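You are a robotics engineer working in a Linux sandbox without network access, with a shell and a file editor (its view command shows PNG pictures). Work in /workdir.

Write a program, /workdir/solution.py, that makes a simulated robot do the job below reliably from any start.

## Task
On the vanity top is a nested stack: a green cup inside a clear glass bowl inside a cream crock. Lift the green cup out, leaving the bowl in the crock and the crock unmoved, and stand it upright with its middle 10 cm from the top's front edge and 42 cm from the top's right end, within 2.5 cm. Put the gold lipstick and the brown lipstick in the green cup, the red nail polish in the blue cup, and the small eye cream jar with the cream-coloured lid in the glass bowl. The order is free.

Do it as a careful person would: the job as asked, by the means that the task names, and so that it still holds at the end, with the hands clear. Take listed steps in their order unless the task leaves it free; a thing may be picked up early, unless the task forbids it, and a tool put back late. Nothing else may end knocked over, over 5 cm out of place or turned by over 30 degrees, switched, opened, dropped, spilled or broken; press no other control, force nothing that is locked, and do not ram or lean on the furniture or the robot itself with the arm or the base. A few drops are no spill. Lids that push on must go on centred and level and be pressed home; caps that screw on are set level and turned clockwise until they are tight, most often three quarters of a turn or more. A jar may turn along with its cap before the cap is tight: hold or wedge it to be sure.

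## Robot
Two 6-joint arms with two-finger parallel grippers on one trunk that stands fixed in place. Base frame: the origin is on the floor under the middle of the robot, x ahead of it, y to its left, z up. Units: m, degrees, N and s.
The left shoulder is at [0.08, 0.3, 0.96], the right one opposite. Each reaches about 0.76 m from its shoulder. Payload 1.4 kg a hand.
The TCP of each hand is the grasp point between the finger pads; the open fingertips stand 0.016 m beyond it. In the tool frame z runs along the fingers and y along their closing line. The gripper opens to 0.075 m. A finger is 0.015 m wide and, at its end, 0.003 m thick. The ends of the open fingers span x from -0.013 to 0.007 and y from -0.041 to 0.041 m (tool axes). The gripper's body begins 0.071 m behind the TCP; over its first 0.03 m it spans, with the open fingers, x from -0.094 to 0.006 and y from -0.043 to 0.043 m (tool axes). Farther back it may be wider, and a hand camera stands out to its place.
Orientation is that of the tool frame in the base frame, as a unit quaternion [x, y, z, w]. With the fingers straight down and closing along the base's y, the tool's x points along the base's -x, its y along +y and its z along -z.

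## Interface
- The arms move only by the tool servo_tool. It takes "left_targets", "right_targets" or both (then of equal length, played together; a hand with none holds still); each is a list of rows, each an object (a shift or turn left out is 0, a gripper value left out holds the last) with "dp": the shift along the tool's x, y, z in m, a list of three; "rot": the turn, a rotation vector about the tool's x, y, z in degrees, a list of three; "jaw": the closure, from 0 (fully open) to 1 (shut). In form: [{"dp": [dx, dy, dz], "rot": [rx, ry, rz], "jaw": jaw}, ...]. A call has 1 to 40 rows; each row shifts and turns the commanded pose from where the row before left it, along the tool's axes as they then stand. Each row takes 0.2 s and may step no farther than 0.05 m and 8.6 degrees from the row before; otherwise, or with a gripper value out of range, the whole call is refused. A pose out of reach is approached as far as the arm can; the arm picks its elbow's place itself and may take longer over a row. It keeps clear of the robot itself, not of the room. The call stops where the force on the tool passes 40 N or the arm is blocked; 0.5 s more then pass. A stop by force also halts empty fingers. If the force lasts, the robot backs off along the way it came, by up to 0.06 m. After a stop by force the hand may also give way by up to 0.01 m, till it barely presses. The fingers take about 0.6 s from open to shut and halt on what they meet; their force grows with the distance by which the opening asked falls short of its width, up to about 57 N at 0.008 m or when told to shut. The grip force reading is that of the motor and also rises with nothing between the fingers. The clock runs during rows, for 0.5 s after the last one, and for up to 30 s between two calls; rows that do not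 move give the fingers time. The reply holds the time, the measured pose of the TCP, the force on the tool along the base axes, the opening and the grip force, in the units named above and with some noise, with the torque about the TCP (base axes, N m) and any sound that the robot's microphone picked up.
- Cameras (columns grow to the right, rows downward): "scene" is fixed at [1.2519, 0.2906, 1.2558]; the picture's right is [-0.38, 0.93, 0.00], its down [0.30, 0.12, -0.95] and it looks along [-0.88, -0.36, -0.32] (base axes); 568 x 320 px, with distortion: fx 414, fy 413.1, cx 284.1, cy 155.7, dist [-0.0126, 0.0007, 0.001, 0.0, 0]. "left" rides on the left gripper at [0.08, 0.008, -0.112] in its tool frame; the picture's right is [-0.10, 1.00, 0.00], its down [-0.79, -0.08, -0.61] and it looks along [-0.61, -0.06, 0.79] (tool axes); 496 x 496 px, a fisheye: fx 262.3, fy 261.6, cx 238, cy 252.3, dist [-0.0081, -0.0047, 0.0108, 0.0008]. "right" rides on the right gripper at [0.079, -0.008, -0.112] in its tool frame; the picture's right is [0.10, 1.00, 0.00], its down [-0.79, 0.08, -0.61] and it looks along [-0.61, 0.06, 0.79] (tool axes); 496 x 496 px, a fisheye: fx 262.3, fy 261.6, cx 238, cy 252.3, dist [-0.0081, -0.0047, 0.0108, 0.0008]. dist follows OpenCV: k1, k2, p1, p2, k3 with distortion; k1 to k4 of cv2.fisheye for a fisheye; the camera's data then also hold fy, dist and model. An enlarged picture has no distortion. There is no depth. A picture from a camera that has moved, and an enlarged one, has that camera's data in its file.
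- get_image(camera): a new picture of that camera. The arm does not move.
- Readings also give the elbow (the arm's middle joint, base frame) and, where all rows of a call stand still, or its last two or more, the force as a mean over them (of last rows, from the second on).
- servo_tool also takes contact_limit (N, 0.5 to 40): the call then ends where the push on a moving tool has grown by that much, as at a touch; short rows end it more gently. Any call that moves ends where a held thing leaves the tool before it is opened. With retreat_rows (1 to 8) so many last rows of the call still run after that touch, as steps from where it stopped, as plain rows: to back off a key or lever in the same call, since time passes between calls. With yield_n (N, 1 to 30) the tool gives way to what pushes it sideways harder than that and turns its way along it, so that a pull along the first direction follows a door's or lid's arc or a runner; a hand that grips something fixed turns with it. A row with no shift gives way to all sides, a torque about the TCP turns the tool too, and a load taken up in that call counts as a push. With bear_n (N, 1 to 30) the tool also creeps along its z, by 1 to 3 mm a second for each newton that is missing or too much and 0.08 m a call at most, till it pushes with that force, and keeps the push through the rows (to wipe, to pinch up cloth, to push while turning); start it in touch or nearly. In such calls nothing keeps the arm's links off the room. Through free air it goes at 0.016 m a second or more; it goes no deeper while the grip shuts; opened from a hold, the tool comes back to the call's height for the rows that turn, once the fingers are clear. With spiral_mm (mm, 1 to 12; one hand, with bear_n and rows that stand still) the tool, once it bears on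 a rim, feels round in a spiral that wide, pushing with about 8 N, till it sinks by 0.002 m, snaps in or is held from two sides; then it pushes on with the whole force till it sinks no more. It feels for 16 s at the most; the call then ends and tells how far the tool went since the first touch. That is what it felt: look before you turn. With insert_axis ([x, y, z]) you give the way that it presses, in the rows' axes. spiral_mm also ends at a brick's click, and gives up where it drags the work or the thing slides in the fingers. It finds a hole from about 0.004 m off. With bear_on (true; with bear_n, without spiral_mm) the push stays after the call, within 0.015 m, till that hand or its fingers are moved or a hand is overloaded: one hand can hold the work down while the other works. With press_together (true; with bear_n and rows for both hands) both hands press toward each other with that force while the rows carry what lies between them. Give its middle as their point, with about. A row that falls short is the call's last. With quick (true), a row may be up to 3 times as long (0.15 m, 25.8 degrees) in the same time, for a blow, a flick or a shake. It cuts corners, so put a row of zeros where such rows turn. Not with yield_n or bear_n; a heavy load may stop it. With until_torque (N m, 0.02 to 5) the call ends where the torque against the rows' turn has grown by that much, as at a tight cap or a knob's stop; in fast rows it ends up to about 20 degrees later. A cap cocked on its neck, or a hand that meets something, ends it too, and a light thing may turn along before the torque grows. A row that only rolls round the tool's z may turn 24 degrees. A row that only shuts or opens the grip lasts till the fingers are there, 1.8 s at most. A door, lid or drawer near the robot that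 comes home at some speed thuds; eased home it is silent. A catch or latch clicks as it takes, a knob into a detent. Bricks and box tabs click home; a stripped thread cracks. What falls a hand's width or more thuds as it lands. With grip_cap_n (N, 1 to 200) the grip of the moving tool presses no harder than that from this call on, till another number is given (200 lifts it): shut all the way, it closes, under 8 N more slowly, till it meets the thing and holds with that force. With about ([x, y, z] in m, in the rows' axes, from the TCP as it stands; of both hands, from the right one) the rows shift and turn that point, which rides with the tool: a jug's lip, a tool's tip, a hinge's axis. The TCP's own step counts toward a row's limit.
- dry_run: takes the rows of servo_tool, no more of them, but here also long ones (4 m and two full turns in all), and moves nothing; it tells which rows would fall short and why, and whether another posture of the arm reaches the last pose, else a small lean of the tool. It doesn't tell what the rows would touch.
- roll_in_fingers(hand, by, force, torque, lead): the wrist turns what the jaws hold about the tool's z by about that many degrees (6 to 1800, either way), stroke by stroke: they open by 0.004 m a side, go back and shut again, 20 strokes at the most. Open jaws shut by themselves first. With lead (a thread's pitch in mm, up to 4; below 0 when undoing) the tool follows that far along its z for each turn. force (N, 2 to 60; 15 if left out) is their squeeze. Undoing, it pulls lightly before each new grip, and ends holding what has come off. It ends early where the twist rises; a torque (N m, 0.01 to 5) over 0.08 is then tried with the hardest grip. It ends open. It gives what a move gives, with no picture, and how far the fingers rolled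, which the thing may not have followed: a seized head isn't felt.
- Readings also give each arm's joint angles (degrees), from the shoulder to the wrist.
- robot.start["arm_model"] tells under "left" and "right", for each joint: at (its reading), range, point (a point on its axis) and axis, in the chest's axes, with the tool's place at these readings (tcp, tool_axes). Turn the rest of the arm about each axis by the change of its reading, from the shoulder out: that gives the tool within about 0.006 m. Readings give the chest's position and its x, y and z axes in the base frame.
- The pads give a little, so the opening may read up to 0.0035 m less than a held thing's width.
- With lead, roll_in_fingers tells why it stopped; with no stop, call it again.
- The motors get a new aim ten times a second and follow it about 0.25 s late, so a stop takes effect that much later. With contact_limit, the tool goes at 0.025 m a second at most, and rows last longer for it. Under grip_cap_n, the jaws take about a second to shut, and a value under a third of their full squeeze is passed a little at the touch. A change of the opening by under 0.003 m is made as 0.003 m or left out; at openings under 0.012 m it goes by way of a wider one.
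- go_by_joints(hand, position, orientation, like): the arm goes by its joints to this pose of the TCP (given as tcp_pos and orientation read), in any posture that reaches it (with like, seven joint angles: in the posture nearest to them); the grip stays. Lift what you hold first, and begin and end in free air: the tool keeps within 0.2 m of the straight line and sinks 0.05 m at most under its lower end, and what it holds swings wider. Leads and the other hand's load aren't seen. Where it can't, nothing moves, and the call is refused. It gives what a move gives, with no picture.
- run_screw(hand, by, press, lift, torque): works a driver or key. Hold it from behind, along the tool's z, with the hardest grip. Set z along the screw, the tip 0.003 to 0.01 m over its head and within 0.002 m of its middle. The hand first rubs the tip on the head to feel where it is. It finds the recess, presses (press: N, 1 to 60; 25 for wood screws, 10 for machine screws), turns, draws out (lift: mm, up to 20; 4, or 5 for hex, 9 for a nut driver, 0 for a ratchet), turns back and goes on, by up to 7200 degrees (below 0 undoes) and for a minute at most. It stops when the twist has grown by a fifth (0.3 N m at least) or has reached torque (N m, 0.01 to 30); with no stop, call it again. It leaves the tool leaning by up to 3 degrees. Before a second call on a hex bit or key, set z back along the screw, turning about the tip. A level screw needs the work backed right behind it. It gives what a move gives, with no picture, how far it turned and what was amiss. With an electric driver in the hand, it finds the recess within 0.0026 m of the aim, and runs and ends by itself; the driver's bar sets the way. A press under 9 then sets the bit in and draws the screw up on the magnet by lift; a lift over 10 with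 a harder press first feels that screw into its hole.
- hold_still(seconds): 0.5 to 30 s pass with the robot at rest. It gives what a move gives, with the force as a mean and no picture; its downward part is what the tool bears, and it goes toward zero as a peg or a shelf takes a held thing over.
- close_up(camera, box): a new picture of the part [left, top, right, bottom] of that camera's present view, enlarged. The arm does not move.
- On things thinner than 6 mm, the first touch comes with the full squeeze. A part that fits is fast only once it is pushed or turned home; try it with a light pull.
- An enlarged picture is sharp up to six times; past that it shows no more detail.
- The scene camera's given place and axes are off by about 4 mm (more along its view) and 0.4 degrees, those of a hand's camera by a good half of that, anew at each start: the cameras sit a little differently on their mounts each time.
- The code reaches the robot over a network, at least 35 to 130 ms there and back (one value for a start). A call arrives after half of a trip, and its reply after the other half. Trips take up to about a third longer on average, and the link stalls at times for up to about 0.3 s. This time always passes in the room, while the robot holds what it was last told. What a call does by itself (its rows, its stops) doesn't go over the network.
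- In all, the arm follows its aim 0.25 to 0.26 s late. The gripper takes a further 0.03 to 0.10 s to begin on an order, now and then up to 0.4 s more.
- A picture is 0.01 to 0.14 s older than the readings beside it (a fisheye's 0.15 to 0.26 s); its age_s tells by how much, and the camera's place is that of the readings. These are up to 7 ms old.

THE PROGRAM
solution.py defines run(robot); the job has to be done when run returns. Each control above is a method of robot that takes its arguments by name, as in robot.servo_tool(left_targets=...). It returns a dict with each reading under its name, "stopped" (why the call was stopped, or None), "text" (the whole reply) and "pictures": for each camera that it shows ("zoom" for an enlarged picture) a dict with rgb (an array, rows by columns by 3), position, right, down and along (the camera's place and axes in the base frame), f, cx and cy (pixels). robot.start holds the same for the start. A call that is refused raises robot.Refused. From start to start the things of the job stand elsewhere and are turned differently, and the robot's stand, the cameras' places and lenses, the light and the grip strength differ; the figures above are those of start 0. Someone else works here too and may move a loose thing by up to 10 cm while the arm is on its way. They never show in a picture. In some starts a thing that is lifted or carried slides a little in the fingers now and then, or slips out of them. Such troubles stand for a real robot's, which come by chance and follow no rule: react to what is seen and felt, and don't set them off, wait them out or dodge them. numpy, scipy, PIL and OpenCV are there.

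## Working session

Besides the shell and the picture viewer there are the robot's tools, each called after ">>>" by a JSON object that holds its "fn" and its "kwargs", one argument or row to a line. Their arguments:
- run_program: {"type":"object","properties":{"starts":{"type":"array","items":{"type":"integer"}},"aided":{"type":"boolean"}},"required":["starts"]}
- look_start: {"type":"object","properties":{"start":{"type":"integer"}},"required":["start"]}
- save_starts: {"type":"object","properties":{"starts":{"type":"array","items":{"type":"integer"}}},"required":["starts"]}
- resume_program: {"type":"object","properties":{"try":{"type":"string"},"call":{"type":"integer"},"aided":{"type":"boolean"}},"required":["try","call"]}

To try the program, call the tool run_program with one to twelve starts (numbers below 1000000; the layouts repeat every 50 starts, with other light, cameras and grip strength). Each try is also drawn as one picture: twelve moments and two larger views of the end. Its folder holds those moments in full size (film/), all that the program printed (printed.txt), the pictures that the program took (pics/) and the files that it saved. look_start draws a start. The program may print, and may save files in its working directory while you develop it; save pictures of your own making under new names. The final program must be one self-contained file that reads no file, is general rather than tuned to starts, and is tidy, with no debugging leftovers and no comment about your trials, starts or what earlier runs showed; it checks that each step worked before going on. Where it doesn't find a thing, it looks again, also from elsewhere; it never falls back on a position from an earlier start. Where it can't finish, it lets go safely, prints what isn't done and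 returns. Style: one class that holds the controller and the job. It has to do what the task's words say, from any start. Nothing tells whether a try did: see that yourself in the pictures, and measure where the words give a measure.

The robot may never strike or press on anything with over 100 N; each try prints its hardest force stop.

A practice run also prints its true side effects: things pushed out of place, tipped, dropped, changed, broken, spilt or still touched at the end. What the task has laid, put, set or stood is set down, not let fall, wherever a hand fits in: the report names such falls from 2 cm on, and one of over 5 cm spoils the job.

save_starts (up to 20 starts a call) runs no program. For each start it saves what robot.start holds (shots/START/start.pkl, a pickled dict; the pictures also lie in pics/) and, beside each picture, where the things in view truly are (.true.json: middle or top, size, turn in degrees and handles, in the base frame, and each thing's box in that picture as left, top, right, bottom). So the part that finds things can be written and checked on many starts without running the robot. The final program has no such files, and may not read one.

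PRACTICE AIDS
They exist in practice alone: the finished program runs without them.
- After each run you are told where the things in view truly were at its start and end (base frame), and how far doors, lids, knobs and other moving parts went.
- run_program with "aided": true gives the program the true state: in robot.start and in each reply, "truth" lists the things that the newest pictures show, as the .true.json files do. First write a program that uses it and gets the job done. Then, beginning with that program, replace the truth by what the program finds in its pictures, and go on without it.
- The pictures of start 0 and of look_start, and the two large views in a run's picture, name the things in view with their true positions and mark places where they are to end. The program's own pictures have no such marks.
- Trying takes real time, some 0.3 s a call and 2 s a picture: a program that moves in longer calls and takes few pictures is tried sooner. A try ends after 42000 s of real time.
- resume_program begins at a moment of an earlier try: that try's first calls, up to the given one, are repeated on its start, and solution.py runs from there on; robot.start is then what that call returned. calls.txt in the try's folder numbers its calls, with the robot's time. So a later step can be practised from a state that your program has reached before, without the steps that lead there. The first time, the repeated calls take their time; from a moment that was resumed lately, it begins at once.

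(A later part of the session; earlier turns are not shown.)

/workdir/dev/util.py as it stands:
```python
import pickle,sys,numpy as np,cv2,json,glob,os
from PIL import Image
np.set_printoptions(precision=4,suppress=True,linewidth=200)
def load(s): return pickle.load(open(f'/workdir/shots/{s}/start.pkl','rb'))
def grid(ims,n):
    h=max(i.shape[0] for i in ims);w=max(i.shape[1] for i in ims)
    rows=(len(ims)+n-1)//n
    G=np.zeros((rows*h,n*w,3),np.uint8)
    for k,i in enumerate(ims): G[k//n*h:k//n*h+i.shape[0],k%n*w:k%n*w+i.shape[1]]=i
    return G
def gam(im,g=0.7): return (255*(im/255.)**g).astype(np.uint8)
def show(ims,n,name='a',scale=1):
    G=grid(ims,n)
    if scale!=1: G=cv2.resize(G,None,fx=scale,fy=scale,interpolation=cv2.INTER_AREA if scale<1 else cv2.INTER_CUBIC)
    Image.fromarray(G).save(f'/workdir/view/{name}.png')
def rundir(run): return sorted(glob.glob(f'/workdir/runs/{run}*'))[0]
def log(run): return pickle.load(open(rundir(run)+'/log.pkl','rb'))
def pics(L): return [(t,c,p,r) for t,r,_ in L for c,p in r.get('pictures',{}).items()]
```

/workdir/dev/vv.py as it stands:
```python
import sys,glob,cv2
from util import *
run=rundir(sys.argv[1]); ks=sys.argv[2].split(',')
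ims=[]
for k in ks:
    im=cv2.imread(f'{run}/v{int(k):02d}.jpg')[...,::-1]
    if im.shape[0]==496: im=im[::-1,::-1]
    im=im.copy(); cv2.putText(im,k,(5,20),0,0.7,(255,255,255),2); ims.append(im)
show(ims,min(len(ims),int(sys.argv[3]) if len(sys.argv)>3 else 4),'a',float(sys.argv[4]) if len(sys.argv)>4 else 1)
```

```bash
cd /workdir; grep -v "^  drive\|^ settle\|^  jaws" runs/021_start21/log.txt | cut -c1-260 | sed -n 1,140p
```

```text
EVENTS ['move brown lipstick', 'drop brown lipstick', 'move green cup']
look 1 call 5 scene  ok  
account 1 [('crock', [637.0, -80.6, 860.0], 0, None, [0.85, 0.71]), ('green cup', [635.8, -100.7, 872.0], 0, None, [0.6, 0.87]), ('blue cup', [472.8, -211.3, 860.0], 0, None, [1.0, 1.0]), ('nail polish', [384.9, -125.0, 860.0], 0, None, [0.64, 0.89]), ('gold l
look 2 call 6 scene  ok crock:0.8/0.53 green:0.6/0.86 blue :1.0/0.95 nail :0.8/0.89 gold :0.7/0.99 brown:1.0/1.00 
   truth [('glass ble', [0.636, -0.099, 0.892], 0)]
account 1 [] missing ['jar'] 0.0 s
 lens right [-0.2, 3.0, -0.9]
look 3 call 9 right ROUGH ok crock:1.0/0.39 green:0.6/0.81 blue :0.7/0.97 nail :0.5/1.00 gold :0.5/1.00 brown:0.6/0.90  jump [-3.4, -11.8, -0.4]
account 2 [('jar', [520.4, -18.6, 860.0], 0, None, [0.92, 0.82])] missing [] 5.9 s
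 lens left [-2.2, -0.5, 2.5]
look 4 call 13 left ROUGH ok crock:0.8/0.25 green:0.6/0.93 blue :0.1/1.00 gold :0.2/1.00 brown:0.5/0.86 jar:0.5/1.00  jump [-2.5, 6.5, -19.6]
DOUBT ['crock', 'green cup']
account 3 [('crock', [635.1, -106.1, 860.0], 0, None, [2.71, 0.91]), ('green cup', [635.0, -106.0, 872.0], 0, None, [1.76, 0.9])] missing [] 0.7 s
MAP {'crock': [635.1, -106.1], 'green': [635.0, -106.0], 'blue ': [471.8, -217.6], 'nail ': [384.4, -126.1], 'gold ': [564.0, 52.9], 'brown': [441.2, -69.4], 'jar': [520.0, -19.5]} goal [660.7, 109.4]
PLAN nail polish right 0.6 [18.     0.058 -0.     0.     0.   ] 6.1 [0.   0.   0.   0.01 0.  ] 4.5 s
look 5 call 17 right  ok crock:0.3/0.65 blue :1.0/0.73 nail :0.7/0.79 gold :0.2/1.00 brown:0.9/0.97 jar:0.4/0.84 ('nail polish', [383.3, -126.6]) jump [-0.8, -3.4, -1.8]
look 6 call 19 right  ok crock:0.2/0.83 blue :1.0/0.71 nail :0.8/0.80 gold :0.1/1.00 brown:0.9/0.94 jar:0.4/0.91 ('nail polish', [383.7, -126.5]) jump [0.8, -0.8, -0.7]
look 7 call 24 right  ok crock:0.3/0.62 blue :1.0/0.73 jar:0.2/0.86  jump [-0.1, 0.2, -1.2]
   hold 0.8171631454608268 pad [3.9, 55.6] pitch 18.9 y 0.2 centre [385.6, -124.8, 904.0] w 0.0154
   truth [('nail poli', [0.389, -0.119, 0.906], 1)]
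 way 8.7 [0.    0.    0.    0.015 0.   ]
look 8 call 26 right  ok crock:0.5/0.69 green:0.2/0.94 blue :0.5/0.97 gold :0.7/1.00 brown:1.0/1.00 jar:0.5/0.96 ('blue cup', [472.7, -217.1]) jump [1.4, 2.0, 1.1]
   hold None pad [3.9, 55.6] pitch 18.9 y 0.2 centre [470.8, -215.3, 994.6] w 0.0154
   truth [('nail poli', [0.473, -0.208, 0.995], 2)]
 way 8.7 [0.    0.    0.    0.015 0.   ]
look 9 call 28 right  ok crock:0.5/0.72 blue :0.4/0.98 gold :0.6/1.00 brown:1.0/1.00 jar:0.8/0.95 ('blue cup', [471.9, -218.0]) jump [0.1, -1.0, -1.3]
   hold None pad [3.9, 55.6] pitch 18.9 y 0.2 centre [470.8, -218.3, 940.4] w 0.0154
   truth [('nail poli', [0.474, -0.21, 0.942], 1)]
look 10 call 35 right  ok crock:0.8/0.86 green:0.6/0.92 blue :1.0/1.00 gold :0.7/1.00 brown:0.5/0.88 jar:0.5/0.90  jump [-0.2, -2.2, 0.2]
   truth [('nail poli', [0.474, -0.21, 0.882], 0)]
  within nail polish [-1.3, -0.3, 4.0] [-8.1, -9.2, 68.9]
EVENT believed green cup shifted by [37.3, 55.5, 0.0]
MAP {'crock': [672.2, -51.0], 'green': [671.6, -51.0], 'blue ': [471.3, -217.6], 'nail ': [470.6, -218.3], 'gold ': [564.4, 53.3], 'brown': [441.1, -69.7], 'jar': [521.0, -18.1]} goal [660.4, 110.3]
PLAN green cup left 6.6 [66.     0.077  0.     0.    10.   ] 0.5 [ 0.     0.     0.    -0.003  0.   ] 1.3 s
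look 11 call 39 left  FAIL crock:0.8/0.23 green:0.5/0.03 gold :0.3/0.05 jar:0.1/0.47 ('green cup', [671.6, -51.0]) jump [0.0, 0.0, 0.0]
   truth [('tumbler', [0.636, -0.098, 0.919], 1)]
look 12 call 39 left ROUGH FAIL crock:0.8/0.24 green:0.5/0.04 gold :0.2/0.57 jar:0.1/0.56 ('green cup', [671.6, -51.0]) jump [0.0, 0.0, 0.0]
MISHAP pick call 39 the green cup is not where it was
look 13 call 42 left  ok crock:1.0/0.15 blue :0.1/1.00 gold :0.3/1.00 brown:0.5/1.00 jar:0.3/1.00  jump [3.5, -0.8, 0.9]
DOUBT ['crock']
account 1 [('crock', [634.1, -104.2, 860.0], 0, None, [0.88, 0.85]), ('green cup', [633.9, -103.0, 872.0], 0, None, [0.61, 0.97])] missing [] 0.2 s
MAP {'crock': [634.1, -104.2], 'green': [633.9, -103.0], 'blue ': [472.3, -218.0], 'nail ': [470.0, -218.0], 'gold ': [563.0, 52.7], 'brown': [441.4, -68.8], 'jar': [519.9, -18.6]} goal [660.4, 110.3]
PLAN green cup left 6.9 [62.     0.077  0.     0.    10.   ] 0.5 [ 0.     0.     0.    -0.003  0.   ] 1.3 s
look 14 call 45 left  ok crock:0.8/0.81 green:0.5/0.94 blue :0.5/0.75 jar:0.2/0.93 ('green cup', [634.2, -105.8]) jump [2.4, -1.9, -2.4]
   truth [('tumbler', [0.636, -0.099, 0.919], 0), ('glass ble', [0.636, -0.099, 0.891], 0)]
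look 15 call 47 left  ok crock:0.8/0.93 green:0.5/0.92 blue :0.4/0.84 ('green cup', [633.9, -105.8]) jump [0.2, -0.7, -0.4]
look 16 call 53 left  ok crock:0.5/0.97  jump [-3.0, -3.8, -4.0]
   hold 0.9772363283209131 pad [0.9, 78.1] pitch 63.8 y 0.8 centre [632.2, -111.0, 995.7] w 0.0707
   truth [('tumbler', [0.637, -0.106, 0.996], 11)]
 way 0.4 [ 0.     0.     0.    -0.003  0.   ]
look 17 call 55 left  ok crock:0.5/0.96 gold :0.1/1.00  jump [1.0, -1.8, 2.0]
   hold 1.0 pad [0.2, 78.2] pitch 64.6 y 0.6 centre [663.1, 110.4, 949.4] w 0.0707
   truth [('tumbler', [0.668, 0.113, 0.949], 5)]
 way 0.4 [ 0.     0.     0.    -0.003  0.   ]
look 18 call 58 left  ok crock:0.5/0.91 gold :0.3/1.00  jump [0.6, 0.4, -1.0]
   hold 0.9915587230492032 pad [0.4, 78.2] pitch 64.9 y 0.5 centre [660.3, 110.7, 926.3] w 0.0707
   truth [('tumbler', [0.665, 0.114, 0.927], 4)]
look 19 call 67 left  ok crock:0.9/0.84 green:0.6/0.95 blue :0.2/0.89 gold :0.4/1.00 brown:0.9/1.00 jar:0.5/0.90  jump [0.4, 1.5, 0.9]
   truth [('tumbler', [0.667, 0.113, 0.908], 0)]
MAP {'crock': [633.0, -103.6], 'green': [663.7, 108.6], 'blue ': [473.0, -214.5], 'nail ': [471.8, -215.6], 'gold ': [561.8, 51.8], 'brown': [440.6, -69.6], 'jar': [519.0, -19.8]} goal [660.4, 110.2]
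PLAN gold lipstick left 2.2 [46.     0.061  0.     0.     0.   ] 8.3 [0.    7.    0.    0.015 5.   ] 7.2 s
look 20 call 70 left  ok crock:0.7/0.84 green:0.8/0.96 blue :0.5/1.00 gold :0.7/0.97 brown:0.8/0.92 jar:0.8/0.92 ('gold lipstick', [562.2, 51.5]) jump [0.0, 0.8, -1.2]
look 21 call 72 left  ok crock:0.7/0.85 green:0.8/0.93 blue :0.5/0.98 gold :0.7/0.94 brown:0.4/0.84 jar:0.8/0.94 ('gold lipstick', [562.2, 51.6]) jump [-0.3, -1.4, -0.0]
look 22 call 77 left  ok crock:0.7/0.87 green:1.0/0.96 blue :0.4/1.00 jar:0.8/0.92  jump [0.3, 0.4, -1.4]
   hold 1.0 pad [0.9, 61.5] pitch 45.6 y 0.4 centre [561.3, 52.5, 915.2] w 0.02
   truth [('lipstick', [0.564, 0.058, 0.916], 1)]
 way 7.8 [0.    7.    0.    0.015 5.   ]
look 23 call 79 left  ok crock:0.7/0.95 green:0.9/0.75 ('green cup', [664.3, 108.8]) jump [-0.8, -3.4, 1.9]
   hold 1.0 pad [0.6, 61.6] pitch 46.0 y 0.3 centre [647.8, 109.4, 1006.2] w 0.02
   truth [('lipstick', [0.65, 0.114, 1.006], 6)]
 way 7.9 [0.    7.    0.    0.015 5.   ]
look 24 call 82 left  ok crock:0.7/0.96 green:0.9/0.79 ('green cup', [663.3, 108.7]) jump [-0.1, -0.9, -1.5]
   hold None pad [0.6, 61.6] pitch 46.0 y 0.3 centre [654.2, 111.7, 968.1] w 0.02
   truth [('lipstick', [0.657, 0.116, 0.968], 7)]
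look 25 call 90 left  ok crock:0.9/0.84 green:0.6/0.87 blue :0.2/1.00 brown:0.8/1.00 jar:0.5/0.84  jump [0.3, 0.7, 0.6]
   truth [('lipstick', [0.651, 0.115, 0.926], 10)]
  within gold lipstick [-8.0, 2.5, 27.0] [-11.8, -4.9, 68.8]
EVENT believed brown lipstick shifted by [15.9, -45.1, 0.0]
MAP {'crock': [633.0, -104.3], 'green': [664.1, 107.4], 'blue ': [473.0, -212.5], 'nail ': [471.6, -213.3], 'gold ': [655.2, 111.2], 'brown': [456.6, -114.7], 'jar': [519.3, -19.5]} goal [660.4, 110.2]
PLAN brown lipstick left 2.3 [50.     0.061 -0.     0.     0.   ] 8.4 [15.     7.     0.     0.015  9.   ] 8.4 s
look 26 call 93 left  ok crock:0.9/0.89 blue :0.7/0.94 brown:1.0/0.04 jar:0.8/0.95 ('brown lipstick', [456.5, -114.8]) jump [1.8, 3.8, -2.7]
DOUBT ['brown lipstick']
MISHAP pick call 93 the brown lipstick is not where it was
look 27 call 97 left  ok crock:0.6/0.83 green:0.8/0.98 blue :0.6/0.99 jar:0.5/0.83  jump [-2.5, -1.2, -1.9]
account 1 [('brown lipstick', [442.1, -68.4, 860.0], 0, None, [0.6, 0.84])] missing [] 0.3 s
MAP {'crock': [633.9, -104.0], 'green': [663.6, 107.6], 'blue ': [472.8, -214.6], 'nail ': [471.3, -213.7], 'gold ': [656.1, 110.1], 'brown': [442.1, -68.4], 'jar': [520.0, -18.9]} goal [660.3, 110.2]
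PLAN brown lipstick left 2.0 [42.     0.061  0.     0.     0.   ] 8.6 [15.    7.   12.    0.01  9.  ] 8.3 s
look 28 call 100 left  ok crock:0.6/0.90 green:0.6/0.95 blue :0.6/0.96 brown:1.0/1.00 jar:0.8/0.95 ('brown lipstick', [442.9, -70.4]) jump [2.4, 2.5, -1.0]
look 29 call 102 left  ok crock:0.5/0.92 green:0.5/0.98 blue :0.4/0.93 brown:1.0/0.88 jar:0.8/0.93 ('brown lipstick', [442.7, -70.5]) jump [0.2, 0.5, -0.6]
look 30 call 110 left  ok crock:0.8/0.89 green:0.4/0.84 blue :0.7/0.97 jar:0.8/0.93  jump [0.2, 0.2, -1.2]
   hold 1.0 pad [0.8, 64.3] pitch 40.0 y 0.7 centre [442.5, -70.1, 912.4] w 0.0203
   truth [('lipstick', [0.444, -0.062, 0.915], 1)]
 way 8.2 [15.    7.   12.    0.01  9.  ]
   !! 112 None ['time: 286.8', 'heard: thud']
EVENT dropped at call 113
MISHAP put call 113 the left arm stopped: the held thing left the tool
look 31 call 118 left  ok crock:0.8/0.81 blue :0.6/1.00 jar:0.6/0.94  jump [0.9, 0.7, -2.0]
   truth [('lipstick', [0.651, 0.114, 0.926], 11), ('lipstick', [0.538, -0.068, 0.87], 90)]
account 1 [('brown lipstick', [504.1, -65.2, 869.1], 92, None, [0.84, 0.99])] missing [] 0.2 s
MAP {'crock': [633.2, -104.0], 'green': [663.0, 108.3], 'blue ': [472.5, -214.5], 'nail ': [470.9, -213.8], 'gold ': [655.1, 110.7], 'brown': [504.1, -65.2], 'jar': [519.5, -19.3]} goal [660.3, 110.2]
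PLAN jar right 1.8 [42.    0.03 -0.    0.    0.  ] 3.9 [-15.      0.     12.      0.004   0.   ] 2.9 s
look 32 call 122 right  ok crock:0.7/0.85 green:1.0/0.98 brown:0.9/0.92 jar:0.8/0.89 ('jar', [517.8, -20.7]) jump [-0.0, 0.8, -3.2]
look 33 call 124 right  ok crock:0.7/0.88 green:0.8/0.93 brown:0.9/0.95 jar:0.8/0.95 ('jar', [517.5, -21.0]) jump [-0.2, 0.2, -1.1]
look 34 call 129 right  ok crock:0.8/0.88 green:0.3/0.98 brown:0.9/1.00  jump [-0.3, -0.2, -1.4]
   hold 0.9994644515408245 pad [1.5, 31.2] pitch 42.0 y 0.0 centre [514.3, -23.4, 902.5] w 0.0373
   truth [('eye cream', [0.52, -0.016, 0.902], 1), ('lipstick', [0.65, 0.114, 0.926], 11)]
 way 3.6 [-15.      0.     12.      0.004   0.   ]
look 35 call 131 right  ok crock:0.8/0.75 green:1.0/0.92 brown:0.3/0.95 ('crock', [635.5, -105.7]) jump [-0.6, 5.0, 1.7]
   hold 0.940034091818476 pad [1.8, 31.1] pitch 42.5 y -0.3 centre [623.9, -102.1, 971.7] w 0.0373
   truth [('eye cream', [0.629, -0.095, 0.968], 11)]
 way 3.6 [-15.      0.     12.      0.004   0.   ]
look 36 call 135 right  ok crock:0.8/0.88 green:1.0/0.92 brown:0.4/1.00 ('crock', [631.1, -106.2]) jump [-0.4, 0.8, -2.6]
   hold 0.9661354608115773 pad [1.6, 31.1] pitch 42.2 y -0.0 centre [632.8, -106.3, 937.1] w 0.0373
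   truth [('eye cream', [0.638, -0.099, 0.937], 6)]
look 37 call 145 right  ok crock:1.0/0.87 green:0.3/0.95 brown:0.8/0.98  jump [0.7, 0.5, -2.7]
   truth [('eye cream', [0.638, -0.1, 0.901], 9), ('lipstick', [0.65, 0.114, 0.925], 10)]
  within jar [0.2, -0.8, 20.0] [6.9, -5.2, 69.5]
MAP {'crock': [631.6, -105.5], 'green': [662.2, 106.5], 'blue ': [470.8, -214.9], 'nail ': [469.6, -215.2], 'gold ': [653.7, 108.8], 'brown': [501.9, -65.6], 'jar': [631.2, -107.1]} goal [660.4, 110.3]
PLAN brown lipstick right 32.0 [80.     0.061 -8.    25.     0.   ] 13.9 [-15.      0.     12.      0.022   9.   ] 3.2 s
look 38 call 148 right  ok crock:0.6/0.81 green:0.4/0.93 blue :0.2/0.57 brown:0.9/0.99 ('brown lipstick', [571.8, -84.7]) jump [1.4, -0.6, 0.0]
   truth [('eye cream', [0.638, -0.101, 0.9], 13), ('lipstick', [0.65, 0.115, 0.925], 10)]
look 39 call 150 right  ok crock:0.5/0.92 green:0.3/0.86 blue :0.5/0.10 brown:1.0/0.97 ('brown lipstick', [571.6, -85.0]) jump [-0.1, 0.7, 0.0]
DOUBT ['blue cup']
MISHAP pick call 150 the blue cup is not where it was
look 40 call 155 right  ok crock:0.8/0.82 green:0.4/0.93 brown:0.9/1.00  jump [-0.1, 1.2, -2.0]
account 1 [('blue cup', [471.6, -217.9, 860.0], 0, None, [0.47, 0.88])] missing [] 0.1 s
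MAP {'crock': [630.1, -106.1], 'green': [662.4, 107.2], 'blue ': [471.6, -217.9], 'nail ': [469.7, -216.8], 'gold ': [653.8, 109.3], 'brown': [571.3, -85.2], 'jar': [630.9, -106.6]} goal [660.4, 110.2]
PLAN brown lipstick right 31.6 [80.     0.061 -8.    25.     0.   ] 14.0 [-15.      0.     12.      0.022   9.   ] 3.4 s
look 41 call 159 right  ok crock:0.6/0.86 green:0.4/0.96 blue :0.2/0.56 brown:0.9/0.95 ('brown lipstick', [571.5, -85.1]) jump [1.4, -0.9, -0.3]
   truth [('eye cream', [0.639, -0.101, 0.9], 16)]
look 42 call 161 right  ok crock:0.6/0.88 green:0.3/0.86 blue :0.5/0.11 brown:1.0/0.96 ('brown lipstick', [571.3, -85.1]) jump [-0.4, 1.2, -0.0]
DOUBT ['blue cup']
MISHAP pick call 161 the blue cup is not where it was
look 43 call 166 right  ok crock:0.8/0.74 green:0.8/0.84 brown:0.9/1.00  jump [-0.4, 0.9, -1.8]
   truth [('eye cream', [0.639, -0.101, 0.899], 17)]
account 1 [('blue cup', [471.6, -217.9, 860.0], 0, None, [0.44, 0.77])] missing [] 0.2 s
MAP {'crock': [630.5, -106.4], 'green': [662.1, 107.0], 'blue ': [471.6, -217.9], 'nail ': [469.5, -217.7], 'gold ': [654.0, 109.5], 'brown': [571.4, -85.2], 'jar': [630.7, -107.0]} goal [660.4, 110.2]
PLAN brown lipstick right 31.1 [80.     0.061 -8.    25.     0.   ] 13.9 [-15.      0.     12.      0.022   9.   ] 3.0 s
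look 44 call 170 right  ok crock:0.6/0.83 green:0.4/0.96 blue :0.2/0.54 brown:0.9/0.96 ('brown lipstick', [571.5, -85.1]) jump [1.3, -0.9, -0.6]
   truth [('eye cream', [0.639, -0.102, 0.899], 18)]
```

```bash
cd /workdir/dev; cat dbg.py x3.py l1.py sm.py ed.py
```

```text
# ---- debug harness ----
import pickle, time, traceback
np.set_printoptions(precision=4, suppress=True, linewidth=200)
_LOG = open('log.txt', 'w'); _DATA = []; _T0 = time.time()
def say(*a): print(*a, file=_LOG, flush=True)
TN={'tumbler':'green cup','rinse cup':'blue cup','nail polish bottle':'nail polish','eye cream jar':'jar','salt crock':'crock'}
def true_things(truth):
    out={};top=[np.array(t['top']) for t in truth if t['name']=='right vanity top'][0]
    for t in truth:
        n=TN.get(t['name'])
        if t['name']=='lipstick': n='gold lipstick' if t['centre'][0]>top[0]-0.13 else 'brown lipstick'
        if n: out[n]=make_thing(n,t['centre'][:2]+[t['foot_top_z'][0]])
    u=np.array([-1,-1,0])/2**.5; v=np.array([1,-1,0])/2**.5
    return out,Record(name='top',pos=top+0.28*u-0.21*v,rot=np.array([v,-u,UP]).T,trace=trace_top,parts=[])
class Spy:
    def __init__(s,r): s.r=r; s.start=r.start; s.Refused=r.Refused; s.n=0; s.last=r.start; s.truth=None
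    def __getattr__(s,k):
        def f(**kw):
            res=getattr(s.r,k)(**kw); s.n+=1
            if 'left_width' in res: s.last=res
            if res.get('pictures'): s.truth=res.get('truth')
            if res.get('stopped') or 'sound' in res.get('text','') or 'heard' in res.get('text',''): say('   !!',s.n,res.get('stopped'),[l for l in res['text'].split('\n') if not l.startswith(('left','right','chest','truth'))])
            _DATA.append((k,kw,res)); return res
        return f
def mm(v): return (np.asarray(v)*1000).round(1).tolist()
def overlay(view,things,extra=()):
    im=(255*(np.clip(view.rgb,0,255)/255)**0.8).astype(np.uint8)
    cs,_=cv2.findContours(view.clear,cv2.RETR_LIST,cv2.CHAIN_APPROX_SIMPLE); cv2.drawContours(im,cs,-1,(255,0,255),1)
    for t in things:
        e=edge_evidence(view,t,[o for o in things if o.parts],2)
        if e is None: continue
        ok=(e.strength*(abs(e.where)<1.5)).sum(1)>0.2
        for p,o in zip(project(view,e.points),ok): cv2.circle(im,tuple(np.round(p*16).astype(int)),14,(0,255,0) if o else (255,0,0),-1,cv2.LINE_AA,4)
    for p in extra: cv2.circle(im,tuple(np.round(p*16).astype(int)),12,(255,255,0),-1,cv2.LINE_AA,4)
    return im
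import copy
def strip(o):
    if isinstance(o,Record) and hasattr(o,'trace'): o.trace=o.trace if isinstance(o.trace,str) else o.trace.__name__
def snapshot(j):
    S={k:v for k,v in vars(j).items() if k not in('robot','known')}
    keep=[a.lens_view for a in j.arms]
    for a in j.arms: a.lens_view=None
    S=copy.deepcopy(S)
    for a,l in zip(j.arms,keep): a.lens_view=l
    for b in list(S['belief'].bodies.values())+list(S['things'].values())+[S['top']]: strip(b)
    return S
def restore(j,S):
    keep=[a.lens_view for a in j.arms]; vars(j).update(copy.deepcopy(S))
    for a,l in zip(j.arms,keep): a.lens_view=l
    for b in list(j.belief.bodies.values())+list(j.things.values())+[j.top]:
        if isinstance(getattr(b,'trace',None),str): b.trace=globals()[b.trace]
EVENTS=EVENTS_LIST
class Spy2(Spy):
    drop=None
    def servo_tool(s,**kw):
        f=Spy.__getattr__(s,'servo_tool')
        if s.drop is not None and 'grip_cap_n' not in kw:
            s.drop[0]-=1
            if s.drop[0]<0:
                k=[k for k in kw if k.endswith('targets')][0]; n=max(1,int(len(kw[k])*s.drop[1])); s.drop=None
                f(**{k:kw[k][:n]}); w=s.last[k.split('_')[0]+'_width']
                f(**{k:[{'jaw':max(0,1-(w+0.006)/WIDE)},{},{}]}); r=dict(f(**{k:[{'jaw':1.0}]+[{}]*6}))
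                say('EVENT dropped at call',s.n); r['stopped']='the held thing left the tool'; return r
        return f(**kw)
class Fuzz(Dbg):
    def fake_move(s,name):
        t=s.things[name]; group=[t]+([s.things['crock']] if name=='green cup' and not s.done(name) and t.pos[2]>TOP_Z+0.005 else [])
        rad=max(g.radius for g in group)
        for _ in range(500):
            a=s.rng.uniform(0,6.28); d=s.rng.uniform(0.025,0.1)*np.array([np.cos(a),np.sin(a),0]); p=t.pos+d; loc=(p-s.top.pos)@s.top.rot
            if not(rad+0.01<loc[0]<0.27 and rad+0.01<loc[1]<0.45): continue
            if all(np.linalg.norm((p-o.pos)[:2])>rad+o.radius+0.025 for o in s.loose_things() if not any(o is g for g in group)): break
        else: return
        for g in group: g.pos=g.pos+d
        say('EVENT believed',name,'shifted by',mm(d))
    def take(s,e):
        if e in s.events: s.events.remove(e); return True
    def carry(s,t):
        global GOAL
        if s.take('move '+t.name): s.fake_move(t.name)
        if t.name=='green cup' and any(e.startswith('cup') for e in s.events) and not hasattr(s,'true_goal'):
            s.true_goal=GOAL; GOAL=GOAL+[s.rng.uniform(-0.03,0.03),-s.rng.uniform(0.03,0.06),0]; say('EVENT false goal',GOAL)
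        super().carry(t)
    def pick(s,plan):
        global GOAL
        n=plan.thing.name
        super().pick(plan)
        if s.take('drop '+n): s.robot.drop=[0,s.rng.uniform(0.05,0.6)]
        if s.take('vessel '+n): s.fake_move(CHORES[n])
        if s.take('cup '+n):
            GOAL=s.true_goal; s.things['green cup'].pos=s.top.pos+s.top.rot@GOAL; say('EVENT cup believed at the true goal')
def run(robot):
    j=Fuzz(Spy2(robot)); j.known=[(x['name'],x.get('centre')) for x in robot.start.get('truth',[])]
    seed=int(robot.start['pictures']['scene']['rgb'].astype(np.int64).sum()); j.rng=np.random.default_rng(seed)
    blue=[x for x in robot.start['truth'] if x['name']=='rinse cup'][0]
    j.events=list(EVENTS[ORDER.index(round(blue['centre'][0]*1000)*1000+round(-blue['centre'][1]*1000))%len(EVENTS)]); say('EVENTS',j.events)
    try:
        j.run(); j.state(); say('DONE',{n:bool(j.done(n)) for n in CHORES})
    except Exception: say(traceback.format_exc())
    pickle.dump((robot.start,_DATA,_SN),open('log.pkl','wb'))
from util import *
from lib import *
run,k,name=sys.argv[1],int(sys.argv[2]),sys.argv[3]
st,D,SN=log(run); j=VanityJob(Record(start=st)); restore(j,[s for s in SN if s[0]>=k][0][3])
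t=j.things[name]; print(mm(t.pos),t.rot[:,2].round(2))
for arm in j.arms:
    for w in (t,other_end_down(t)):
        o=list(j.grasps(arm,w)); print(arm.name,[(x.note[0],x.note[1],round(x.cost,1)) for x in o if np.isfinite(x.cost)])
        for x in o:
            if np.isfinite(x.cost):
                r=j.plan_release(arm,w,x.hold,j.place_for(t)); print('   ',x.note,round(r.cost,1),r.note)
# summary of runs
from util import *
from g1 import truth_at
import re
for d in sorted(glob.glob(f'/workdir/runs/{sys.argv[1]}*')):
    st,D,SN=pickle.load(open(d+'/log.pkl','rb')); L=open(d+'/log.txt').read()
    print('==',os.path.basename(d),len(D),'calls')
    if st.get('truth'):
        T0=truth_at(st,D,0); T=truth_at(st,D,len(D)); goal=np.array(T0['right vanity top']['top'][:2])+[0.0212,0.1768]
        tr=[];last=None
        for i,(k,kw,r) in enumerate(D):
            for t in r.get('truth') or []:
                if t['name']=='tumbler' and t['foot_top_z'][0]<0.868:
                    e=tuple(np.round((np.array(t['centre'][:2])-goal)*1000).astype(int).tolist())
                    if e!=last: tr.append(f"{i+1}:{e[0]},{e[1]}"+(f"/{t['tilt']}" if t['tilt'] else '')); last=e
        print(' cup-goal',' '.join(tr))
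        print(' ',{k[:9]+k[-2:]:(np.round(1000*(np.array(T[k]['centre'])-T0[k]['centre'])[:2]).astype(int).tolist()) for k in ('salt crock','rinse cup')},'tilts',{k[:4]+k[-1]:(T[k]['tilt'],T[k]['foot_top_z'][0]) for k in T if k in('eye cream jar','nail polish bottle') or k.startswith('lipstick#')})
        m=re.findall(r"MAP .*'green': \[(.*?)\].* goal \[(.*?)\]",L)
        print('  believed cup-goal',[np.round(np.array(eval(a))-eval(b)).tolist() for a,b in m[2:]],'goal err',np.round(np.array(eval(m[-1][1]))-goal*1000))
    for l in L.split('\n'):
        if re.search('EVENT|MISHAP|DOUBT|FAIL|!!|Trace|Error|PLAN none|False',l) or (l.startswith('account') and "missing []" not in l and "['jar']" not in l): print('   ',l[:170])
    print('  plans',' | '.join(re.sub(r'\s+',' ',l[5:]).replace('. ',' ').rsplit(']',1)[0] for l in L.split('\n') if l.startswith('PLAN')) if len(sys.argv)>2 else '')
def sub(s,a,b):
    assert s.count(a)==1,(s.count(a),a)
    return s.replace(a,b)
def between(s,a,b,new):
    assert s.count(a)==1,(s.count(a),a)
    i=s.index(a); j=s.index(b,i+1) if b else len(s)
    return s[:i]+new+s[j:]
```

```bash
cd /workdir/dev; python vv.py 021_start21 38,39,40,4 2 1.3; ls ../runs/021_start21 | head -5
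```

```text
a01.jpg
a03.jpg
a04.jpg
a13.jpg
a27.jpg
```

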